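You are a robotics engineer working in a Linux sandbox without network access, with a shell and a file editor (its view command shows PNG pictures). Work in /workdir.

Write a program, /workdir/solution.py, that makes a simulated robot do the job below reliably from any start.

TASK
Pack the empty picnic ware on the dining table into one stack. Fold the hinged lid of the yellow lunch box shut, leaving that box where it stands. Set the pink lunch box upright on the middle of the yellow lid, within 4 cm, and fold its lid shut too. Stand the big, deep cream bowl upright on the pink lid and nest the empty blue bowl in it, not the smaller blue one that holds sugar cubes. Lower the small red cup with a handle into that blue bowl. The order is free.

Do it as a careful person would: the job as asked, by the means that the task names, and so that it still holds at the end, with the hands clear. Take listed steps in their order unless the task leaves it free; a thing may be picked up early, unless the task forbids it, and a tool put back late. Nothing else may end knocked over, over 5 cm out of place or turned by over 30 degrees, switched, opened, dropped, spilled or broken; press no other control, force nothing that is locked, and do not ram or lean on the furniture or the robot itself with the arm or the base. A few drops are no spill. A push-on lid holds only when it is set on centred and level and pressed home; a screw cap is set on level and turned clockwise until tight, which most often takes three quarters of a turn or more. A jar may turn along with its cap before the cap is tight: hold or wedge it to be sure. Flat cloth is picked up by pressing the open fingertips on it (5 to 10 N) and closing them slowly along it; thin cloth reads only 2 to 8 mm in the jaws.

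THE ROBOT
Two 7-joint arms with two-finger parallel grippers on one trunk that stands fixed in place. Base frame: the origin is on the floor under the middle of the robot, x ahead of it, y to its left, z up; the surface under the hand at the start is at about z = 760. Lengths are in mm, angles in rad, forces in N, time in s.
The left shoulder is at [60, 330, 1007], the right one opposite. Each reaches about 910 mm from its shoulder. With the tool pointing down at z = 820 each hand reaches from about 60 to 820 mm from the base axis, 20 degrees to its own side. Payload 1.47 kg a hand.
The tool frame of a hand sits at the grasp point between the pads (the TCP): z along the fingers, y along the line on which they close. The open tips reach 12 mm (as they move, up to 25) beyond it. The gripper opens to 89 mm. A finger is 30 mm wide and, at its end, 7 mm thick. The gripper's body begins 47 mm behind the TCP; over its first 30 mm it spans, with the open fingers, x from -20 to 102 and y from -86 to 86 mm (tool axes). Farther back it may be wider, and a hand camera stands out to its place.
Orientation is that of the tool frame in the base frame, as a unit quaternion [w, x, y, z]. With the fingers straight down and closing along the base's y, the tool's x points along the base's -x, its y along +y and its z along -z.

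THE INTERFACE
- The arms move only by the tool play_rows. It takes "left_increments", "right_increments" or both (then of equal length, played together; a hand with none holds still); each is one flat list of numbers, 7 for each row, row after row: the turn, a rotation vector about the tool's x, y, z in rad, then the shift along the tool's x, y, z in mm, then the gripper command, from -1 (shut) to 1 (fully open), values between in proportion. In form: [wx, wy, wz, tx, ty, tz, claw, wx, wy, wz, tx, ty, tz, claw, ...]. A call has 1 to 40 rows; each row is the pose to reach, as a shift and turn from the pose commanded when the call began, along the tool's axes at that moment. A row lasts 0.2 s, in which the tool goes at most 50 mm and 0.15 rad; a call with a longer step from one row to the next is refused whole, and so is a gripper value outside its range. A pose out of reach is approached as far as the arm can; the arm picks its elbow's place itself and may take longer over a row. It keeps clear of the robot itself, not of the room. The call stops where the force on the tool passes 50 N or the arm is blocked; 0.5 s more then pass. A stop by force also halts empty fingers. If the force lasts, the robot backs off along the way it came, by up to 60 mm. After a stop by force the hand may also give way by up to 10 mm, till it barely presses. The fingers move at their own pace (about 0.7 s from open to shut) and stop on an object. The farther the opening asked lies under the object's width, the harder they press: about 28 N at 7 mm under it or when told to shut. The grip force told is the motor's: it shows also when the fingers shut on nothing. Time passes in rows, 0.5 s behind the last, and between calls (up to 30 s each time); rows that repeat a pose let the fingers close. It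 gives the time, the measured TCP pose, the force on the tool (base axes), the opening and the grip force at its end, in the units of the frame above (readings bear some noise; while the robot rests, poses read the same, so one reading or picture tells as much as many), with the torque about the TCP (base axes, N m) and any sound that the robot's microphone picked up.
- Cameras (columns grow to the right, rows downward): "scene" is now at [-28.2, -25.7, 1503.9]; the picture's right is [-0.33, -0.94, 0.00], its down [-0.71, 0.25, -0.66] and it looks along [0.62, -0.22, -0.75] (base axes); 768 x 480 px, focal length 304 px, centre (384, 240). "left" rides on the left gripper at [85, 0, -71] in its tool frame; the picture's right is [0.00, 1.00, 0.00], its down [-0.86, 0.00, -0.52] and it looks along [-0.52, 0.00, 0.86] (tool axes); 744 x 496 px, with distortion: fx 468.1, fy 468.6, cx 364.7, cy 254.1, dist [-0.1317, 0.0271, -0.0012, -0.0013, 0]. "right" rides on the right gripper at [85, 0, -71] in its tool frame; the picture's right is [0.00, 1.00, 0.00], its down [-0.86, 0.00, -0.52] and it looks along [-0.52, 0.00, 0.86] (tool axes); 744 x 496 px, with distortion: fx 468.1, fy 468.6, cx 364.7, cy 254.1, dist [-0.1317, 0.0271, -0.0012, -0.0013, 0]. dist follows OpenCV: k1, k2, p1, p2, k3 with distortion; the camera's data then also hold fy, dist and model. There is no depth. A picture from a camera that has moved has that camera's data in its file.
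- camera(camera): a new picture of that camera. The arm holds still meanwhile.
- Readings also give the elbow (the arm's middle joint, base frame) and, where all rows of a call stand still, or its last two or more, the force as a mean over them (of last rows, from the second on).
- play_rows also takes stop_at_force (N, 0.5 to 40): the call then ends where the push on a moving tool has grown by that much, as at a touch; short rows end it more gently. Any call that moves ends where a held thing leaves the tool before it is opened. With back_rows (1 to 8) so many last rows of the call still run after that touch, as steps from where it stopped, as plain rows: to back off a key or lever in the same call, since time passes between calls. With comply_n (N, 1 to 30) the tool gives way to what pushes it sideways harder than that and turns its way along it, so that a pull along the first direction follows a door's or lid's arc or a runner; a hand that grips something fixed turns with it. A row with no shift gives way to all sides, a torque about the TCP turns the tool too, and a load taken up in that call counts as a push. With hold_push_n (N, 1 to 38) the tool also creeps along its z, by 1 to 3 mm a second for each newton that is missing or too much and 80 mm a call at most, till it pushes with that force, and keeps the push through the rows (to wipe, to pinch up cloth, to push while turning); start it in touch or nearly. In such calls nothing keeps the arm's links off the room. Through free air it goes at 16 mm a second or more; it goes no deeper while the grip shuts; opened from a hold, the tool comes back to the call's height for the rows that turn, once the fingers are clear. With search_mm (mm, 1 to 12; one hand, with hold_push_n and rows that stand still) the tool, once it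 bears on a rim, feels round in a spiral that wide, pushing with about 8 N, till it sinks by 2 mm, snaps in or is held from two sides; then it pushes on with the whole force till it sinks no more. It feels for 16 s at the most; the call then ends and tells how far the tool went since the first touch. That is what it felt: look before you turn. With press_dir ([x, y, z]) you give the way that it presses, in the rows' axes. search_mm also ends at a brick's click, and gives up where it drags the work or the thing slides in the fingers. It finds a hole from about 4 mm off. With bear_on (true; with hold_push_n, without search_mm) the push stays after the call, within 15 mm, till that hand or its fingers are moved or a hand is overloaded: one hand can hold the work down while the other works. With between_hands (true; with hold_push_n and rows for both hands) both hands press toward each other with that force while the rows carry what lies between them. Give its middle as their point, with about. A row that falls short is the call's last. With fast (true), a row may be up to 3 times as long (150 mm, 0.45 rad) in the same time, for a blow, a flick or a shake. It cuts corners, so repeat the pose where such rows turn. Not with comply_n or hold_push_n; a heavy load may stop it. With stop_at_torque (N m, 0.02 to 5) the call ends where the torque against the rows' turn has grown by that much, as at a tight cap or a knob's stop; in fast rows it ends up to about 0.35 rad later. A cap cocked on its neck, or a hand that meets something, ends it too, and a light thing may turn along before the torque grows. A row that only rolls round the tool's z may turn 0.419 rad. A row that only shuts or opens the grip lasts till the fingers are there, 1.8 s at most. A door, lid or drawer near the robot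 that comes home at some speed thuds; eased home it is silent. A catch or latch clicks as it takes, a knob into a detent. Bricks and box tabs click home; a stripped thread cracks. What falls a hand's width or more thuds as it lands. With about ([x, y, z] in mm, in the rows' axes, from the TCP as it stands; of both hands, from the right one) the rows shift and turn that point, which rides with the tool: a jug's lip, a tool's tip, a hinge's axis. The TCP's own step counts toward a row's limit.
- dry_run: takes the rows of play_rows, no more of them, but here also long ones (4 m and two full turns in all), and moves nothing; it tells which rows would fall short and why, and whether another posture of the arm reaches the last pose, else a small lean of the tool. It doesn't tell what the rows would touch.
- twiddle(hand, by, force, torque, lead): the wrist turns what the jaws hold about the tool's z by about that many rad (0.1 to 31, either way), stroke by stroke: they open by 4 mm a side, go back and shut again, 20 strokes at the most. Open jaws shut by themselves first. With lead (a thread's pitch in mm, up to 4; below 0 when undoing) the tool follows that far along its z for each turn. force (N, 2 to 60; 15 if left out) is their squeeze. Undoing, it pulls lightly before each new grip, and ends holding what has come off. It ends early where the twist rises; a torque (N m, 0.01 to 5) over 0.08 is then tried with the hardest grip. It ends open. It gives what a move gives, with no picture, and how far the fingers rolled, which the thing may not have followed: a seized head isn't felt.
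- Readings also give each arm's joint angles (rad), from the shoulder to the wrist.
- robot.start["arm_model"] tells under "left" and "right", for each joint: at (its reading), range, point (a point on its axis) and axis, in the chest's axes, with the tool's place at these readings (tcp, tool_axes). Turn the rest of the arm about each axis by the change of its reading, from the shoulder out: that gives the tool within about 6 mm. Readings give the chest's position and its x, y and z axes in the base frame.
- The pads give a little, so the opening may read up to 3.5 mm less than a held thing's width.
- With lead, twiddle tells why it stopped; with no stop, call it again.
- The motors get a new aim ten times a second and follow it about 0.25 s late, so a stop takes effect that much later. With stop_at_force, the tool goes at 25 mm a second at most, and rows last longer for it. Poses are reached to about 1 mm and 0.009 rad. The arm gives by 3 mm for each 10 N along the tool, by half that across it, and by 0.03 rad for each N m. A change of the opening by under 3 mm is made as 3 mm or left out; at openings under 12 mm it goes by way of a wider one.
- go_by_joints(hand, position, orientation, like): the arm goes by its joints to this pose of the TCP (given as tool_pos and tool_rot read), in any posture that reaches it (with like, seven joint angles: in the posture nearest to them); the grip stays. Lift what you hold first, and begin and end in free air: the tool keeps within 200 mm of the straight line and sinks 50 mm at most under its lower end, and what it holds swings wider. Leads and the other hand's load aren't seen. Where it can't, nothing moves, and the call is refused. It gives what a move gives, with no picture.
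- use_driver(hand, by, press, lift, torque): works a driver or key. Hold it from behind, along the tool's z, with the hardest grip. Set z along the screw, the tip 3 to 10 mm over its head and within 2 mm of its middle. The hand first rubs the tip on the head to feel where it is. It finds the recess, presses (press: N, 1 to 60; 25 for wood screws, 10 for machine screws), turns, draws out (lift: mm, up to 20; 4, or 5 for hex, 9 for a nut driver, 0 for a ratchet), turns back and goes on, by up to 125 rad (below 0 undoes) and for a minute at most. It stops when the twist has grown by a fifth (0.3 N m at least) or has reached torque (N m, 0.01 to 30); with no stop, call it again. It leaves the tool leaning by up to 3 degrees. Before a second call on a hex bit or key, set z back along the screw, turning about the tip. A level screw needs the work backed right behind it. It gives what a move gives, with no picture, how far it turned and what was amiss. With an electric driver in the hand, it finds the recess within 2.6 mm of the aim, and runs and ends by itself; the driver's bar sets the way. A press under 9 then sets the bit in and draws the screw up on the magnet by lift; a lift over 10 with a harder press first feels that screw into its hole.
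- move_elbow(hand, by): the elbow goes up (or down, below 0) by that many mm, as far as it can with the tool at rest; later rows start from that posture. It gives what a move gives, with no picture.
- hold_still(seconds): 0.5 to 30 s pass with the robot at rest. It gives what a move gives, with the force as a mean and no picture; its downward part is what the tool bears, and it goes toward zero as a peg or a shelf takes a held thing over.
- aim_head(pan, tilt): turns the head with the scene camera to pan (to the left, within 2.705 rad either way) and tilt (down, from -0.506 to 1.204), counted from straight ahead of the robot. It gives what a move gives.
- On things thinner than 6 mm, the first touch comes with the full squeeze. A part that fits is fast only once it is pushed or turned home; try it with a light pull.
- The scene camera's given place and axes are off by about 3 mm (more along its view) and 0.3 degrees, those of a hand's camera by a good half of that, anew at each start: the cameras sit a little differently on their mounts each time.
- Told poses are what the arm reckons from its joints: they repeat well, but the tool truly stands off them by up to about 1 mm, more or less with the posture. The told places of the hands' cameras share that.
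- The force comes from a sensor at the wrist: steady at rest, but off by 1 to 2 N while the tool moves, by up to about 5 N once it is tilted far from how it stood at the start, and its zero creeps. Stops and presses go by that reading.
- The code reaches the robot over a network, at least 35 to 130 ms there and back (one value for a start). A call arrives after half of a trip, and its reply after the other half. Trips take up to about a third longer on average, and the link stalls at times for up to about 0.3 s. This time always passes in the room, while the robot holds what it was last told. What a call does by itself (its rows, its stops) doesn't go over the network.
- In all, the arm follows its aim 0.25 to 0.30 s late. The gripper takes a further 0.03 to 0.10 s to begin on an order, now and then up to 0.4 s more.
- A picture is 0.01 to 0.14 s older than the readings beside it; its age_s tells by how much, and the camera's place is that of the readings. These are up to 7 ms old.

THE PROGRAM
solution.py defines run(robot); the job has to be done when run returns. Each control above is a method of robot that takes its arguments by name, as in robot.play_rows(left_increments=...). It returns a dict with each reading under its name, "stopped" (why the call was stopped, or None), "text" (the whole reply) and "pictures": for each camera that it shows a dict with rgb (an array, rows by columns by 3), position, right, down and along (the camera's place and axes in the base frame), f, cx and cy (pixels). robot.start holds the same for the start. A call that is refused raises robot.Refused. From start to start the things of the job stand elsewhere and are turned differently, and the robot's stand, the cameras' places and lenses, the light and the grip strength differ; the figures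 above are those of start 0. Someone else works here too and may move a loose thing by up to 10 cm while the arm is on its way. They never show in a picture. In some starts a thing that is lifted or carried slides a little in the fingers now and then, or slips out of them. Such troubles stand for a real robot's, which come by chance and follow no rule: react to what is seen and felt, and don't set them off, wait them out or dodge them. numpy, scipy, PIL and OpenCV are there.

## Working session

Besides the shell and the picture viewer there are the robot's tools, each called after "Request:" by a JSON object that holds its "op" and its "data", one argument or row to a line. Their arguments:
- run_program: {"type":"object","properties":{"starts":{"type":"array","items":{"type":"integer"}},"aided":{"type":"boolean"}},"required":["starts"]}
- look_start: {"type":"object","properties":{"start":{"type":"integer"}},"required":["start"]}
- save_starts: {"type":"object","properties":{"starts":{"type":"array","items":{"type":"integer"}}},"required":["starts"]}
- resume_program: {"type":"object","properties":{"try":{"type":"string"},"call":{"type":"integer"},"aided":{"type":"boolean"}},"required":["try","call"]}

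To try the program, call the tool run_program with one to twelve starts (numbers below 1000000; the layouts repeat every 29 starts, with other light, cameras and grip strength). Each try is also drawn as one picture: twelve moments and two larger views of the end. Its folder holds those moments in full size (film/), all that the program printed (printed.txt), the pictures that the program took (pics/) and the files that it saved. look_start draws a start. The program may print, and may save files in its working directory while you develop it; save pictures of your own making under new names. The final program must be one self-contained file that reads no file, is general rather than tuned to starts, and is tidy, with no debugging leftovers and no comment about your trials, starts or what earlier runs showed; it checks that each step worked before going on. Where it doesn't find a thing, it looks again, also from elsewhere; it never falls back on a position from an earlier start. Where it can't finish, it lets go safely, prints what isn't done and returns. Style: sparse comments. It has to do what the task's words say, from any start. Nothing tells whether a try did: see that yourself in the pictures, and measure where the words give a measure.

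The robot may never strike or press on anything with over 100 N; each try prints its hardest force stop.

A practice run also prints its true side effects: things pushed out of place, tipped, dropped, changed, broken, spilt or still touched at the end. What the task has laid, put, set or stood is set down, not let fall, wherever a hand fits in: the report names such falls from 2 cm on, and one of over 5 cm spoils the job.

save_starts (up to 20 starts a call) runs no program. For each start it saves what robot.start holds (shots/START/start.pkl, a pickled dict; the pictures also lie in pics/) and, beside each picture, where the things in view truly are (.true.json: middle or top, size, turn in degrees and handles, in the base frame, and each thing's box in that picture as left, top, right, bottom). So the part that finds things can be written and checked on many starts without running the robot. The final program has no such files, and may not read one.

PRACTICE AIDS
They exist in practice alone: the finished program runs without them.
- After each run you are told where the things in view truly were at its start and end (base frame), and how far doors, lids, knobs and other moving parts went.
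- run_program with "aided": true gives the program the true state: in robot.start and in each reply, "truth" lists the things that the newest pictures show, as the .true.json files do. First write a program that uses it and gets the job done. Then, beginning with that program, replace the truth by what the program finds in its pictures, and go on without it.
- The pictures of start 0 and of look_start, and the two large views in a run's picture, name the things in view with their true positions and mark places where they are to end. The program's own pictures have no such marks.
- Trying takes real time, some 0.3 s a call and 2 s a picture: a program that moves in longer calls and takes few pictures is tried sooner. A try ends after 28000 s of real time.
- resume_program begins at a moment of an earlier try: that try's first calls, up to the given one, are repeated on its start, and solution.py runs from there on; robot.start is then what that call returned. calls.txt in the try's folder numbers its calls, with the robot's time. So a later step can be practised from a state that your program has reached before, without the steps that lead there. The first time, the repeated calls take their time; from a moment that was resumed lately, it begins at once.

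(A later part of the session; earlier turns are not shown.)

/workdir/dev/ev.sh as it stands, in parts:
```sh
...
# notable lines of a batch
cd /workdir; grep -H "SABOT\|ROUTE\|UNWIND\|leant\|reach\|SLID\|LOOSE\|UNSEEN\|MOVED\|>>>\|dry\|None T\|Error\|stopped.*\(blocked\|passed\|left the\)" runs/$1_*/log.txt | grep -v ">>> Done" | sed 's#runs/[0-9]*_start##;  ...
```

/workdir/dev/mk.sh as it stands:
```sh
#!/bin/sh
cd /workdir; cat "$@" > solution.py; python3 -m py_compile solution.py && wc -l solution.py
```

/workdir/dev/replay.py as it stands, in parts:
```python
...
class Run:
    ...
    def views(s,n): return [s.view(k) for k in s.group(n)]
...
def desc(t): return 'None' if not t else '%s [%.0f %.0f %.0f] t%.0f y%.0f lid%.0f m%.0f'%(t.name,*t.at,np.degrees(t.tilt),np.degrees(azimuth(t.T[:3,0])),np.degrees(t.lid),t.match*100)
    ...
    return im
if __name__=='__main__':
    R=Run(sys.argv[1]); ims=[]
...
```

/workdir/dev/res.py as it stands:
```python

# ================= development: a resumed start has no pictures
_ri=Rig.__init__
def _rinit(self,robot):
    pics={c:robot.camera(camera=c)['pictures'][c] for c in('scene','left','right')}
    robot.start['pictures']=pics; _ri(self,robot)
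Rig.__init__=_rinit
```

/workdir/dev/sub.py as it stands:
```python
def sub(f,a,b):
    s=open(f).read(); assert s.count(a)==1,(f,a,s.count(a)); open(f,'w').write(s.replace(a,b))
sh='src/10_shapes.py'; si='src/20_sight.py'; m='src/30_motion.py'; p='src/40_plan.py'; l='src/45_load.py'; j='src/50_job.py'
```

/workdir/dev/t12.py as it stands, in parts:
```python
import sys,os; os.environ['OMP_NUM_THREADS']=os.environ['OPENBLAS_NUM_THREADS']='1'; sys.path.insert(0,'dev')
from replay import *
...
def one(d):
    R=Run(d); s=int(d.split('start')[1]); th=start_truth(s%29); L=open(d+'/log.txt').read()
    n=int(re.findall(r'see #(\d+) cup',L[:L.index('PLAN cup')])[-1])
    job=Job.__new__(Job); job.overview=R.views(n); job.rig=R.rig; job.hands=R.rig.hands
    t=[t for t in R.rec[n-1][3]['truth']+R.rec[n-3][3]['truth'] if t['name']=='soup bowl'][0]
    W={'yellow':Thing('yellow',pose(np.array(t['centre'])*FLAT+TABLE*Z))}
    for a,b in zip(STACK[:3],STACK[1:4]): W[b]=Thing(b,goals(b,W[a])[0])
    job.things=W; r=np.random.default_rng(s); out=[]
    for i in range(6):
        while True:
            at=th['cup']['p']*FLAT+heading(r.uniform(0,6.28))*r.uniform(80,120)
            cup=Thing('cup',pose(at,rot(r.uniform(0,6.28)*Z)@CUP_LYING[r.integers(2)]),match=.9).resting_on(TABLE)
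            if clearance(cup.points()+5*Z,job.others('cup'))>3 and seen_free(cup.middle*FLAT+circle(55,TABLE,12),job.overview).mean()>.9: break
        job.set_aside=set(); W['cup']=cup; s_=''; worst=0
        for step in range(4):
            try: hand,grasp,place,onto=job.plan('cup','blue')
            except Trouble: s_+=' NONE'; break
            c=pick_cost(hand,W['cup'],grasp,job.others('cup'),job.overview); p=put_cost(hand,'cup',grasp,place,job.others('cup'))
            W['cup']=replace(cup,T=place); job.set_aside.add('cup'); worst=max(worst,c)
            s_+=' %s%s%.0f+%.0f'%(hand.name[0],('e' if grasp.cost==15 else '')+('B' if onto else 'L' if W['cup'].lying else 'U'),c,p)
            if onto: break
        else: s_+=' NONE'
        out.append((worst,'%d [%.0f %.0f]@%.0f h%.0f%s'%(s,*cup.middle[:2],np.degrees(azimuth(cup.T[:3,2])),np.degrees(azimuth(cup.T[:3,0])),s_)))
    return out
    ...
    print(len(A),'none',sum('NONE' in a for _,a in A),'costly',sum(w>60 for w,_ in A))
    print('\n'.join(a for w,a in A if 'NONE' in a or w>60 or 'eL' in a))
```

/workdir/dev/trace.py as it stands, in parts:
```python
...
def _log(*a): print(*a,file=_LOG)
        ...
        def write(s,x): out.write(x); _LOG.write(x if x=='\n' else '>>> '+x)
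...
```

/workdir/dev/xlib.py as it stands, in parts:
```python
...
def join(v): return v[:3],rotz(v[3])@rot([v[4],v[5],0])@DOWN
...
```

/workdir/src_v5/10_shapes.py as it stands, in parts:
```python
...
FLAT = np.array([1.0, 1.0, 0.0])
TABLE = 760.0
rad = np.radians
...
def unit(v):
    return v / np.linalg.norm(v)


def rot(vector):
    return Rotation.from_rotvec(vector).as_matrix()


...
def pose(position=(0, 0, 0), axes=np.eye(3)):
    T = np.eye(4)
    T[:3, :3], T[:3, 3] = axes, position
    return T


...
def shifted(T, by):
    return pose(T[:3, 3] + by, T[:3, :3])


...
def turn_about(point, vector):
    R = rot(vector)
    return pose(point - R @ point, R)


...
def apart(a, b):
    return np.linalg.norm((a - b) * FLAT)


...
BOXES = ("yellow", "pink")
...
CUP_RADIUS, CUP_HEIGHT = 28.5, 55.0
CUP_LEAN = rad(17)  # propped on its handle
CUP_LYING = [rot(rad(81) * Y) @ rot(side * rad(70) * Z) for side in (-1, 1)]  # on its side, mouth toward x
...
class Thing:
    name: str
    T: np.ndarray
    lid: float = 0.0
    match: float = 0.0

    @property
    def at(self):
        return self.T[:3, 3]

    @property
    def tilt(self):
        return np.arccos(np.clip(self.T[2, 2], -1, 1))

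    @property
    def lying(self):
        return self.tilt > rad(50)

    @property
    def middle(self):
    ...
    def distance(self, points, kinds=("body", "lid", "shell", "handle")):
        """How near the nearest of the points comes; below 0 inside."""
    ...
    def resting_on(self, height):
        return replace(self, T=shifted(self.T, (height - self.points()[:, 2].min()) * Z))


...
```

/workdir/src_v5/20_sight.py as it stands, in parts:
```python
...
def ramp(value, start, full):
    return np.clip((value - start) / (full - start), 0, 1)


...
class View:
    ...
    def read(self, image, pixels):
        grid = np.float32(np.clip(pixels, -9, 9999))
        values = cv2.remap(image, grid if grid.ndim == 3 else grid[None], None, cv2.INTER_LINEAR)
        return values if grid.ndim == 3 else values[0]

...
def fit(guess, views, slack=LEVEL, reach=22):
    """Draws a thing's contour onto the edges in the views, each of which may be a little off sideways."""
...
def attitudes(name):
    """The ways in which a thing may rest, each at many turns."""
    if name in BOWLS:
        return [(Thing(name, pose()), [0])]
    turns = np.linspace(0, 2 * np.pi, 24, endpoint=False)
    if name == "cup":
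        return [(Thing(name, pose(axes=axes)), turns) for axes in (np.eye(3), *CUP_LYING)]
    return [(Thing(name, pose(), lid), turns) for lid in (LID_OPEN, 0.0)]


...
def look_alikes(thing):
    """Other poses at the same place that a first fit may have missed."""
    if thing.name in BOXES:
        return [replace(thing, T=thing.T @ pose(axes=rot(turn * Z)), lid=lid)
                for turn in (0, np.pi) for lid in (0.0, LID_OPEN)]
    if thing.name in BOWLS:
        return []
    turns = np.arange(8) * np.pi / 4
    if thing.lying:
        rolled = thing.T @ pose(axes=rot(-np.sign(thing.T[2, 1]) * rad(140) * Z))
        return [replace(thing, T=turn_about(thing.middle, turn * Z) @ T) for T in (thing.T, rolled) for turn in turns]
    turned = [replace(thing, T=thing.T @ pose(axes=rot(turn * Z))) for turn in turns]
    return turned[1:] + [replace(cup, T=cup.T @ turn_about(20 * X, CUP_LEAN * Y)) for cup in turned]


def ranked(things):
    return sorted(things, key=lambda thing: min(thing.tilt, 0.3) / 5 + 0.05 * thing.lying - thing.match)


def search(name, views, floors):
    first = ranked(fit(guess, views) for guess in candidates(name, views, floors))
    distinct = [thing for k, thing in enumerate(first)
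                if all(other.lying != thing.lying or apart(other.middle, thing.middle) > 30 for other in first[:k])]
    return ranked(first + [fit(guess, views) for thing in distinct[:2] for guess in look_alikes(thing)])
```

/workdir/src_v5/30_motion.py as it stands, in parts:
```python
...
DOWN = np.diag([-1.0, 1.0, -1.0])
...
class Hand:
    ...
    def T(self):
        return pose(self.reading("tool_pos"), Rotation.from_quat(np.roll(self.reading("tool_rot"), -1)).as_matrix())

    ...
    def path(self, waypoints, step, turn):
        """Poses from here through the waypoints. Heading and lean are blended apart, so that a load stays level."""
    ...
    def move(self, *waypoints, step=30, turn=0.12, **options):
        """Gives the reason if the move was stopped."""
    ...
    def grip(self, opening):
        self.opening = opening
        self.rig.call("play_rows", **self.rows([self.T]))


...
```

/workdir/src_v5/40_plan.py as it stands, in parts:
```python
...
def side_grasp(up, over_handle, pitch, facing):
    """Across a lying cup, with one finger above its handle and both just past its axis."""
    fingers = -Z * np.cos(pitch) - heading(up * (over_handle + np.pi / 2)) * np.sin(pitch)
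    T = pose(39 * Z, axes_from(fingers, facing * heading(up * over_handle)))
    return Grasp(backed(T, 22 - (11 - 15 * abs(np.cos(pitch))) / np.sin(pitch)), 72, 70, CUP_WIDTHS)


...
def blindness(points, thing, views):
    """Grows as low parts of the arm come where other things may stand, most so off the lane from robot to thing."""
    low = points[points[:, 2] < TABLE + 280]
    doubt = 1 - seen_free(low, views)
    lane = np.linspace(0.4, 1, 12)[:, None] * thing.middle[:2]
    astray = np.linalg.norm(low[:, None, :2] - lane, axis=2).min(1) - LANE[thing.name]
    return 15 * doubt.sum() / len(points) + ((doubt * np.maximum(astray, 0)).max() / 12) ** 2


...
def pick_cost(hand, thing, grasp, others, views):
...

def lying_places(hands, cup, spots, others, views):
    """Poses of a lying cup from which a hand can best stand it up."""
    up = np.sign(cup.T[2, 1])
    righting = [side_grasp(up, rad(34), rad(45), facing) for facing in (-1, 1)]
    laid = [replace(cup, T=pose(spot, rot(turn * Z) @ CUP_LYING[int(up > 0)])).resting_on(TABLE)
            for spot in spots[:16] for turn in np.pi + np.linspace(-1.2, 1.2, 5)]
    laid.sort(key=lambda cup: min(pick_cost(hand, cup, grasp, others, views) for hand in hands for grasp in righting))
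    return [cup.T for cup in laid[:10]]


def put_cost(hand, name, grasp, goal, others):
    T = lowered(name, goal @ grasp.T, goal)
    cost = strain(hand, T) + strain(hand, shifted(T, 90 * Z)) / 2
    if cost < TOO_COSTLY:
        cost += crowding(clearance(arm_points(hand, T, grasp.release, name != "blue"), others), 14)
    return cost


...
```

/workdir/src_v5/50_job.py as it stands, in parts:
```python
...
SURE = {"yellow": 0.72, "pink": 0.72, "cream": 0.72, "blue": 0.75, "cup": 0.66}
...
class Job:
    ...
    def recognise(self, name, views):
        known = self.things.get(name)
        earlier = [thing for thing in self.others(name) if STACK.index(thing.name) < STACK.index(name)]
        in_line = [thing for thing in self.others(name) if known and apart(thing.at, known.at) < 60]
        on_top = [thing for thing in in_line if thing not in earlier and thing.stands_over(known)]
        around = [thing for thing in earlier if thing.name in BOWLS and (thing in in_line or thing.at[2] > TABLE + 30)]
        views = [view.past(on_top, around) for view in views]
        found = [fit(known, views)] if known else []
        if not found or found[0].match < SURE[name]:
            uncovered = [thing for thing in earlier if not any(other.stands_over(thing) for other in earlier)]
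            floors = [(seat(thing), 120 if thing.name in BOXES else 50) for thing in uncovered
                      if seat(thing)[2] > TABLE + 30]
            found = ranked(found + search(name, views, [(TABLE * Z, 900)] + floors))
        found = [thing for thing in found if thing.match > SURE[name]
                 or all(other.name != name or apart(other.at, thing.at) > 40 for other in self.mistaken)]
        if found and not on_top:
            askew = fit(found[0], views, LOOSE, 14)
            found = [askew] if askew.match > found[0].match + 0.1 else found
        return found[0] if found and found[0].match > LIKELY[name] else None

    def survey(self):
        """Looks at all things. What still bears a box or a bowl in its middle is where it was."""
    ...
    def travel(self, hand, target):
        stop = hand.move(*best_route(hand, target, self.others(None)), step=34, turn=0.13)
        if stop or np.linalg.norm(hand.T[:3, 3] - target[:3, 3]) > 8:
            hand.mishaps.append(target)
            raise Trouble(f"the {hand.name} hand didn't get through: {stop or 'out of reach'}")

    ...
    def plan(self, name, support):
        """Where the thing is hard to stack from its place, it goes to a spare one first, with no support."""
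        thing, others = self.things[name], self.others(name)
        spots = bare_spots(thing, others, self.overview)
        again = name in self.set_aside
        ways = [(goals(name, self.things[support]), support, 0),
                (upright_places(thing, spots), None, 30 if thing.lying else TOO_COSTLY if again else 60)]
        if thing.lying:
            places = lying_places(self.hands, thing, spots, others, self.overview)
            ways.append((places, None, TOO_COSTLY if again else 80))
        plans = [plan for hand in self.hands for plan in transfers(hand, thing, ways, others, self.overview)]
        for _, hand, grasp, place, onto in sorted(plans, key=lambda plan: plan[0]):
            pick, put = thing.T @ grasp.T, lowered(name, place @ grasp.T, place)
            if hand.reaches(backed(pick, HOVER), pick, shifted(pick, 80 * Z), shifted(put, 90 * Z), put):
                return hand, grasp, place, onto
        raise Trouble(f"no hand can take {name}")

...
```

View /workdir/view/a.png

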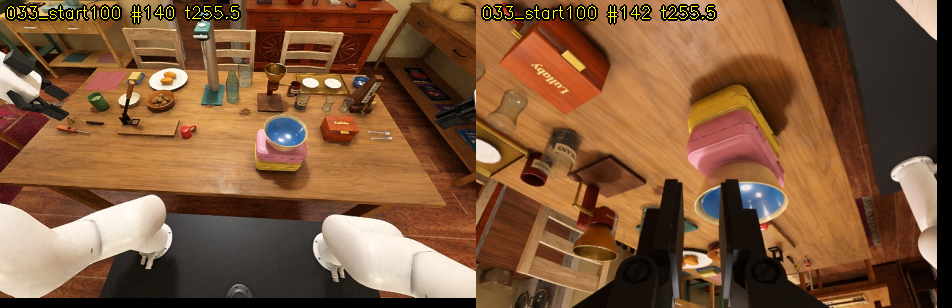

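```bash
cd /workdir && python3 - <<'E'
exec(open('dev/sub.py').read())
sub(sh,'''    @property
    def middle(self):''','''    @property
    def upside_down(self):
        return self.tilt > rad(135)

    @property
    def middle(self):''')
sub(si,'for axes in (np.eye(3), *CUP_LYING)]','for axes in (np.eye(3), *CUP_LYING, rot(np.pi * X))]')
sub(si,'''    if thing.lying:
        rolled''','''    if thing.lying and not thing.upside_down:
        rolled''')
sub(si,'''    return turned[1:] + [replace(cup, T=cup.T @ turn_about(20 * X, CUP_LEAN * Y)) for cup in turned]
''','''    propped = [replace(cup, T=cup.T @ turn_about(20 * X, CUP_LEAN * Y)) for cup in turned if not cup.lying]
    return turned[1:] + propped
''')
sub(si,'''if all(other.lying != thing.lying or apart(other.middle, thing.middle) > 30 for other in first[:k])]
    return ranked(first + [fit(guess, views) for thing in distinct[:2] for guess in look_alikes(thing)])''',
'''if all(abs(other.tilt - thing.tilt) > 1 or apart(other.middle, thing.middle) > 30 for other in first[:k])]
    return ranked(first + [fit(guess, views) for thing in distinct[:3] for guess in look_alikes(thing)])''')
sub(p,'''    if thing.lying:
        up = np.sign(thing.T[2, 1])
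        across''','''    if thing.upside_down:
        return [side_grasp(up, rad(over_handle), rad(pitch), facing)
                for up in (-1, 1) for over_handle in (27, 34, 42) for pitch in (132, 138, 144) for facing in (-1, 1)]
    if thing.lying:
        up = np.sign(thing.T[2, 1])
        across''')
sub(p,'''    """Across a lying cup, with one''','''    """Across a cup that lies or is to lie, with one''')
sub(p,'''    """Poses of a lying cup from which a hand can best stand it up."""
    up = np.sign(cup.T[2, 1])
    righting = [side_grasp(up, rad(34), rad(45), facing) for facing in (-1, 1)]
    laid = [replace(cup, T=pose(spot, rot(turn * Z) @ CUP_LYING[int(up > 0)])).resting_on(TABLE)
            for spot in spots[:16] for turn in np.pi + np.linspace(-1.2, 1.2, 5)]
    laid.sort(key=lambda cup: min(pick_cost(hand, cup, grasp, others, views) for hand in hands for grasp in righting))
    return [cup.T for cup in laid[:10]]
''','''    """Poses of a lying cup from which a hand can best stand it up."""
    for up in (-1, 1) if cup.upside_down else [np.sign(cup.T[2, 1])]:
        righting = [(hand, side_grasp(up, rad(34), rad(45), facing)) for hand in hands for facing in (-1, 1)]
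        axes = rot(rad(14) * cup.upside_down * Y) @ CUP_LYING[int(up > 0)]
        laid = [replace(cup, T=pose(spot, rot(turn * Z) @ axes)).resting_on(TABLE)
                for spot in spots[:16] for turn in np.pi + np.linspace(-1.2, 1.2, 5) * (1 + cup.upside_down)]
        laid.sort(key=lambda cup: min(pick_cost(hand, cup, grasp, others, views) for hand, grasp in righting))
        yield from (cup.T for cup in laid[:40 if cup.upside_down else 10])
''')
sub(j,"places = lying_places(self.hands, thing, spots, others, self.overview)","places = list(lying_places(self.hands, thing, spots, others, self.overview))")
sub(p,'''    return 15 * doubt.sum() / len(points) + ((doubt * np.maximum(astray, 0)).max() / 12) ** 2
''','''    too_thin_to_see = ramp(np.hypot(low[:, 0], low[:, 1]), 550, 700) / 2
    risk = np.maximum(doubt, too_thin_to_see) * np.maximum(astray, 0)
    return 15 * doubt.sum() / len(points) + (risk.max() / 12) ** 2
''')
sub(j,'''        found = [thing for thing in found if thing.match > SURE[name]
''','''        found = [thing for thing in found if name in BOXES
                 or all(box.distance(thing.middle[None]) > 0 for box in earlier if box.name in BOXES)]
        found = [thing for thing in found if thing.match > SURE[name]
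''')
E
cat > dev/t17.py <<'E'
import sys; sys.path.insert(0,'dev')
from replay import *
import time
R=Run('033_start100')
for n in(133,142,145,149,155,158):
    t=time.time(); F=search('cup',R.views(n),[(TABLE*Z,900)]); D=[]
    for f in F:
        if all(abs(o.tilt-f.tilt)>1 or apart(o.middle,f.middle)>30 for o in D): D.append(f)
    print(n,'%.1fs'%(time.time()-t),' | '.join(desc(f) for f in D[:3]))
E
python3 dev/t17.py; head -30 dev/t2.py; head -20 dev/t3.py
```

```text
133 2.7s cup [636 309 760] t0 y-26 lid0 m85 | cup [644 307 815] t180 y-28 lid0 m70 | cup [454 -132 780] t81 y-23 lid0 m22
142 2.9s cup [571 313 815] t180 y-48 lid0 m85 | cup [550 289 780] t81 y-34 lid0 m43 | cup [441 -257 760] t0 y131 lid0 m8
145 2.0s cup [573 314 815] t180 y-50 lid0 m86 | cup [460 -117 760] t0 y67 lid0 m37 | cup [547 290 780] t81 y106 lid0 m30
149 1.4s cup [572 311 815] t180 y-47 lid0 m86 | cup [557 281 780] t81 y-26 lid0 m55 | cup [598 -460 815] t180 y123 lid0 m26
155 2.2s cup [571 313 815] t180 y-48 lid0 m84 | cup [550 289 780] t81 y-34 lid0 m44 | cup [495 -101 815] t180 y-60 lid0 m27
158 1.9s cup [572 314 815] t180 y-49 lid0 m86 | cup [483 -115 766] t17 y-68 lid0 m43 | cup [548 290 780] t81 y104 lid0 m29
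import sys; sys.path.insert(0,'dev')
from t1 import *
ims=[]
for s in map(int,sys.argv[1:]):
    th=start_truth(s); r=Rig(Fake(pickle.load(open(f'shots/{s}/start.pkl','rb')))); V=[r.look(c) for c in('scene','left')]
    t=Thing('cup',pose(th['cup']['p'],rot(th['cup']['yaw']*Z)))
    for v in V:
        u,d=v.project(t.at+28*Z); w=int(70*v.f/d); u=np.int32(u)
        if not(w<u[0]<v.size[0]-w and w<u[1]<v.size[1]-w): ims+=[np.zeros((160,160,3),np.uint8)]*2; continue
        sl=np.s_[u[1]-w:u[1]+w,u[0]-w:u[0]+w]
        ims.append(cv2.resize(np.uint8(v.rgb[sl][:,:,::-1]*(0.5+0.5*v.open[sl][...,None])),(160,160),interpolation=cv2.INTER_NEAREST))
        ims.append(cv2.resize(np.uint8(255*np.dstack([v.paint['white'],v.paint['cream'],v.paint['red']])[sl]),(160,160),interpolation=cv2.INTER_NEAREST))
        m=np.int32(v.project(t.at+55*Z)[0].round()); print(s,[float(np.round(x[0,0],2)) for x in hue_sat_val(v.rgb[m[1]:m[1]+1,m[0]:m[0]+1])],end='; ')
mont(ims,'view/a.png',12,1)
import sys; sys.path.insert(0,'dev')
from t1 import *
ims=[];G=[]
for s in map(int,sys.argv[1:]):
    th=start_truth(s); r=Rig(Fake(pickle.load(open(f'shots/{s}/start.pkl','rb')))); V=[r.look(c) for c in('scene','left','right')]
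    t=fit(Thing('cup',pose(th['cup']['p'],rot(th['cup']['yaw']*Z))),V,reach=10); G.append(list(r.gains.values()))
    f=[v.filling(t) for v in V]; o,sh=sum(f)
    print(s,'%.2f edge %.2f'%(t.match,t.match/(o/sh)),np.round(f,2).tolist(),'err %.0f'%apart(t.at,th['cup']['p']))
    for v in V:
        u,d=v.project(t.at+28*Z); w=int(75*v.f/d); u=np.int32(u); S=200/(2*w)
        im=cv2.warpAffine(np.uint8(v.rgb[:,:,::-1]*(0.5+0.5*v.open[...,None])),np.array([[S,0,100-S*u[0]],[0,S,100-S*u[1]]]),(200,200))
        for part,P,N in v.outline(t,4):
            for q in v.project(P)[0]: cv2.circle(im,tuple(np.int32((q-u)*S+100.5)),1,(0,255,0),-1)
        ims.append(im)
mont(ims,'view/a.png',9,1); G=np.array(G); print(G[...,0].min(),G[...,0].max(),G[...,2].min(),G[...,2].max())
```

```bash
cd /workdir && cat > dev/t18.py <<'E'
import sys,os; os.environ['OMP_NUM_THREADS']=os.environ['OPENBLAS_NUM_THREADS']='1'; sys.path.insert(0,'dev')
from replay import *
import re
from multiprocessing import Pool
cv2.setNumThreads(1)
def one(d):
    R=Run(d); L=open(d+'/log.txt').read()
    if 'PLAN cup' not in L: return []
    S=re.findall(r'see #(\d+) cup\[(\d+) (\d+)',L[:L.index('PLAN cup')]); N=re.findall(r'near #(\d+) cup\[(\d+) (\d+) \d+\] t0',L)[:2]; out=[]
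    for kind,(n,x,y) in [('first',S[0]),('last',S[-1])]+[('near',q) for q in N]:
        V=R.views(int(n)); F=search('cup',V,[(TABLE*Z,900)]); here=np.array([int(x),int(y),0.])
        if not F: out.append((kind,d,False,0,0,'none')); continue
        up=max([f.match for f in F if not f.lying and apart(f.at,here)<40]+[0])
        g=next((f for f in F if not f.lying and apart(f.at,here)<40),F[0])
        inv=max([f.match for f in F if f.upside_down]+[fit(replace(g,T=shifted(g.T,55*Z)@pose(axes=rot(np.pi*X))),V).match])
        out.append((kind,d,not F[0].lying and apart(F[0].at,here)<40,up,inv,desc(F[0])))
    return out
if __name__=='__main__':
    ds=sorted(glob.glob('runs/02[026]_*')+glob.glob('runs/033_*'))
    with Pool(2) as P: A=sum(P.map(one,ds),[])
    for k in('first','last','near'):
        B=[a for a in A if a[0]==k]; u=np.array([a[3] for a in B]); i=np.array([a[4] for a in B])
        print(k,len(B),'wrong',sum(not a[2] for a in B),'up',np.percentile(u,[0,10,50]).round(2),'inv',np.percentile(i,[50,90,100]).round(2),'margin',np.percentile(u-i,[0,10,50]).round(2))
    for a in A:
        if not a[2]: print(a[0],a[1],'%.2f %.2f'%a[3:5],a[5])
E
time python3 dev/t18.py
```

```text
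first 42 wrong 0 up [0.69 0.8  0.86] inv [0.77 0.82 0.84] margin [0.03 0.05 0.09]
last 42 wrong 0 up [0.74 0.81 0.85] inv [0.75 0.81 0.83] margin [0.03 0.05 0.1 ]
near 81 wrong 24 up [0.   0.   0.98] inv [0.56 0.61 0.68] margin [-0.67  0.    0.39]
near runs/020_start58 0.00 0.00 none
near runs/020_start59 0.00 0.00 none
near runs/020_start60 0.00 0.00 none
near runs/020_start63 0.00 0.00 none
near runs/020_start65 0.00 0.48 cup [718 318 815] t180 y-176 lid0 m48
near runs/020_start68 0.00 0.01 cup [820 430 780] t81 y175 lid0 m38
near runs/020_start68 0.00 0.59 cup [816 393 815] t180 y151 lid0 m59
near runs/022_start62 0.00 0.67 cup [749 173 815] t180 y100 lid0 m67
near runs/022_start64 0.00 0.00 none
near runs/022_start70 0.00 0.00 none
near runs/022_start73 0.00 0.00 none
near runs/022_start74 0.00 0.00 none
near runs/026_start77 0.00 0.60 cup [719 191 815] t180 y165 lid0 m60
near runs/026_start79 0.00 0.59 cup [525 320 815] t180 y-133 lid0 m59
near runs/026_start81 0.00 0.00 none
near runs/026_start87 0.00 0.00 none
near runs/033_start102 0.00 0.00 none
near runs/033_start102 0.00 0.00 none
near runs/033_start103 0.00 0.00 none
near runs/033_start105 0.00 0.00 none
near runs/033_start94 0.00 0.00 none
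near runs/033_start96 0.00 0.50 cup [692 170 815] t180 y11 lid0 m50
near runs/033_start97 0.00 0.00 none
near runs/033_start97 0.00 0.58 cup [813 389 815] t180 y149 lid0 m58
real	2m46.873s
user	4m59.807s
sys	0m2.984s
```

```bash
cd /workdir && python3 - <<'E'
exec(open('dev/sub.py').read())
sub(si,'''    propped = [replace(cup, T=cup.T @ turn_about(20 * X, CUP_LEAN * Y)) for cup in turned if not cup.lying]
    return turned[1:] + propped
''','''    tip = turn_about(CUP_HEIGHT / 2 * Z, np.pi * X) if thing.upside_down else turn_about(20 * X, CUP_LEAN * Y)
    return turned[1:] + [replace(cup, T=cup.T @ tip) for cup in turned]
''')
sub(j,"if not found or found[0].match < SURE[name]:","if not found or found[0].match < SURE[name] or known.upside_down:")
s=open('dev/t12.py').read()
s=s.replace("@CUP_LYING[r.integers(2)])","@(rot(np.pi*X) if INV else CUP_LYING[r.integers(2)]))").replace("def one(d)","INV=len(sys.argv)>1\ndef one(d)").replace("range(6)","range(3 if INV else 6)").replace("W['cup']=replace(cup,T=place);","W['cup']=replace(cup,T=place)\n            if W['cup'].tilt>rad(90): W['cup']=replace(cup,T=pose(place[:3,3],rot(-rad(14)*unit(np.cross(Z,place[:3,2])))@place[:3,:3])).resting_on(TABLE)\n            pass;").replace("or 'eL' in a","or INV and len(a)%3==0")
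open('dev/t12.py','w').write(s)
E
time python3 dev/t12.py inv; time python3 dev/t12.py
```

```text
60 none 3 costly 8
64 [587 401]@-60 h30 lL26+15 lB40+27
64 [729 317]@110 h-160 lL283+26 lB67+27
70 [694 264]@34 h124 lL36+13 rB27+16
72 [747 102]@93 h-177 NONE
73 [527 252]@7 h97 lL13+7 rB31+26
73 [707 239]@-78 h12 lL43+14 lB27+16
74 [642 173]@99 h-171 lL84+4 lB118+26
75 [757 311]@149 h-121 lL66+11 lU113+15 lB1+4
76 [694 86]@156 h-114 lL34+11 lU66+15 lB1+3
76 [637 117]@21 h111 lL16+31 lB27+16
77 [750 97]@-2 h88 lL17+5 lB27+17
77 [681 277]@50 h140 lL33+11 lB27+17
77 [754 117]@44 h134 NONE
78 [741 166]@115 h-155 lL93+11 lB29+18
80 [674 173]@-77 h13 lL20+13 lB28+17
80 [609 168]@178 h-92 lL16+4 lB28+17
81 [701 306]@91 h-179 NONE
83 [458 403]@136 h-134 lL41+13 lB106+16
84 [750 111]@174 h-96 lL28+4 lB27+18
85 [680 279]@77 h167 lL277+14 lB27+16
85 [471 268]@-165 h-75 rL67+12 lU52+15 lB1+3
86 [805 354]@9 h99 lL19+5 rB27+16
87 [647 153]@173 h-97 lL19+4 lB30+18
120 none 2 costly 9
70 [646 305]@83 h-4 lB66+28
71 [635 383]@-86 h-173 lB64+27
73 [523 285]@97 h-177 lB64+27
75 [805 245]@126 h-147 lU63+15 lB1+4
78 [596 344]@137 h-137 lB64+28
80 [639 384]@105 h-168 lB70+28
82 [673 259]@-95 h178 lB73+27
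86 [762 203]@-139 h135 lB60+18
86 [899 381]@123 h-150 NONE
86 [883 404]@131 h-142 NONE
87 [624 207]@108 h-165 lB64+29
real	1m53.576s
user	3m32.311s
sys	0m0.564s

real	2m33.159s
user	4m42.232s
sys	0m0.475s
```

```bash
cd /workdir && python3 - <<'E'
exec(open('dev/sub.py').read())
sub(p,'''        return [side_grasp(up, rad(over_handle), rad(pitch), facing)
                for up in (-1, 1) for over_handle in (27, 34, 42) for pitch in (132, 138, 144) for facing in (-1, 1)]
''','''        return [side_grasp(up, rad(over_handle), rad(pitch), facing) for up in (-1, 1)
                for over_handle in (42, 30, -35, -55, -78) for pitch in (132, 138, 144) for facing in (-1, 1)]
''')
s=open(p).read(); a=s.index('def lying_places'); b=s.index('def put_cost')
s=s[:a]+'''def lying_places(hands, cup, spots, others, views):
    """Poses of a lying cup from which a hand can best stand it up. One that is upside down may sink and roll there."""
    for up in (-1, 1) if cup.upside_down else [np.sign(cup.T[2, 1])]:
        righting = [(hand, side_grasp(up, rad(34), rad(45), facing)) for hand in hands for facing in (-1, 1)]
        laid = [replace(cup, T=pose(spot, rot(turn * Z) @ CUP_LYING[int(up > 0)])).resting_on(TABLE)
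                for spot in spots[:16] for turn in np.pi + np.linspace(-1.2, 1.2, 5) * (1.5 if cup.upside_down else 1)]
        laid.sort(key=lambda cup: min(pick_cost(hand, cup, grasp, others, views) for hand, grasp in righting))
        if cup.upside_down:
            sink = CUP_LYING[int(up > 0)].T @ (rad(14) * Y)
            laid = [replace(lying, T=lying.T @ pose(axes=rot(sink) @ rot(up * roll * Z))).resting_on(TABLE)
                    for lying in laid[:30] for roll in rad([0, 75])]
        yield from (lying.T for lying in (laid if cup.upside_down else laid[:10]))


'''+s[b:]
open(p,'w').write(s)
E
time python3 dev/t12.py inv
```

```text
60 none 0 costly 8
64 [587 401]@-60 h30 lL26+14 lB27+27
64 [729 317]@110 h-160 lL16+16 leL99+6 lB27+16
70 [694 264]@34 h124 lL30+12 rB28+16
71 [548 303]@123 h-147 lL13+16 leL71+6 lB27+17
72 [747 102]@93 h-177 lL15+16 leL52+6 lB27+17
73 [527 252]@7 h97 lL14+5 lB27+16
73 [707 239]@-78 h12 lL43+14 lB28+16
74 [642 173]@99 h-171 lL14+16 leL198+6 lB27+16
77 [750 97]@-2 h88 lL17+5 lB30+27
78 [590 304]@96 h-174 lL14+16 leL79+6 lB27+18
78 [624 311]@119 h-151 lL14+16 leL79+6 lB27+18
80 [674 173]@-77 h13 lL21+14 lB27+27
80 [609 168]@178 h-92 lL17+5 lB29+17
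81 [701 306]@91 h-179 lL14+16 leL159+6 lB27+16
83 [458 403]@136 h-134 lL17+16 leL159+6 lB27+16
83 [564 265]@44 h134 lL18+16 leL159+6 lB27+16
84 [750 111]@174 h-96 lL26+5 lB28+18
86 [805 354]@9 h99 lL21+5 rB27+16
87 [647 153]@173 h-97 lL19+5 lB30+18
real	2m37.037s
user	4m53.225s
sys	0m0.871s
```

```bash
cd /workdir && grep -n "25[56]\.[0-9] s" runs/033_start100/calls.txt; cat > dev/sab_inv.py <<'E'

# ================= development: resumes with the stack built, and re-places the upside-down cup
_ji=Job.__init__
def _jinit(self,robot):
    _ji(self,robot); self.latched={'yellow','pink'}
    self.things={t.name:t for t in[Thing('yellow',pose([440,-150,760]),0,.9),Thing('pink',pose([440,-151,834]),0,.9),Thing('cream',pose([440,-153,908]),0,.9),Thing('blue',pose([438,-155,913]),0,.9)]}
    if SPOT:
        self.survey(); cup=self.things['cup']; h=self.hands[0]; h.opening=76
        T=pose(cup.at*FLAT+(TABLE+46)*Z,rot(rad(-48)*Z)@DOWN); self.travel(h,shifted(T,100*Z)); h.move(T,step=8); h.grip(0)
        h.move(shifted(T,50*Z),step=8); G=shifted(turn_about(cup.at,rad(SPOT[2])*Z)@T,(np.array([*SPOT[:2],0])-cup.at)*FLAT)
        h.move(shifted(G,50*Z),step=15); h.move(G,step=6); h.grip(76); h.move(shifted(G,110*Z),step=10); del self.things['cup']; _log('REPLACED')
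Job.__init__=_jinit
E
echo "SPOT=None" > dev/spot.py; dev/mk.sh src/*.py dev/trace.py dev/res.py dev/spot.py dev/sab_inv.py
```

```text
144:144 255.5 s play_rows
145:145 255.7 s camera
146:146 255.8 s camera
147:147 255.9 s camera
1508 solution.py
```

Request:
{"op": "resume_program", "data": {
  "try": "033_start100",
  "call": 144,
  "aided": true
}}

```text
start 100: the program ran to its end; ended at 355 s after 62 calls; force stops 0; side effects: none; picture: runs/034_start100/film.png
truly, at the start (base frame, mm): lunch box lid middle [328.0, -150.0, 870.0], turned to 105.0 degrees (shut 0.0, open 105.0); lunch box middle [447.0, 245.0, 781.0], turned -108.0 degrees; second lunch box lid middle [554.0, 211.0, 870.0], turned to 105.0 degrees (shut 0.0, open 105.0); mixing bowl middle [643.0, -124.0, 795.0], turned 0.0 degrees; soup bowl middle [675.0, 102.0, 791.0], turned -179.0 degrees; coffee cup middle [652.0, 307.0, 788.0], turned -26.0 degrees; lunch box middle [440.0, -150.0, 781.0], turned 90.0 degrees
truly, at the end (base frame, mm): lunch box lid middle [443.0, -150.0, 827.0], turned to -0.0 degrees (shut 0.0, open 105.0); lunch box middle [440.0, -151.0, 856.0], turned 88.0 degrees; second lunch box lid middle [443.0, -152.0, 901.0], turned to -0.0 degrees (shut 0.0, open 105.0); mixing bowl middle [442.0, -153.0, 944.0], turned -23.0 degrees; soup bowl middle [438.0, -155.0, 944.0], turned -178.0 degrees; coffee cup middle [448.0, -157.0, 947.0], turned -21.0 degrees; nutcracker lever middle [630.0, 578.0, 939.0], turned to 0.0 degrees (shut 0.0, open 60.0)
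truly, parts that move: lunch box lid turns from 0 (shut) to 105 (open) degrees: 105 at the start, -0 to 105 on the way, -0 at the end; second lunch box lid turns from 0 (shut) to 105 (open) degrees: 105 at the start, -0 to 105 on the way, -0 at the end; nutcracker lever turns from 0 (shut) to 60 (open) degrees: 0 at the start, 0 to 0 on the way, 0 at the end; music box lid turns from 0 (shut) to 100 (open) degrees: -0 at the start, -0 to -0 on the way, -0 at the end; coffee mill crank turns from 0 (shut) to 360 (open) degrees: 0 at the start, 0 to 0 on the way, 0 at the end; soda stand head slides from 0 (shut) to 150 (open) mm: 0 at the start, 0 to 0 on the way, 0 at the end; soda siphon stand gas button slides from 0 (shut) to 6 (open) mm: -0 at the start, -0 to -0 on the way, -0 at the end
Done.
```

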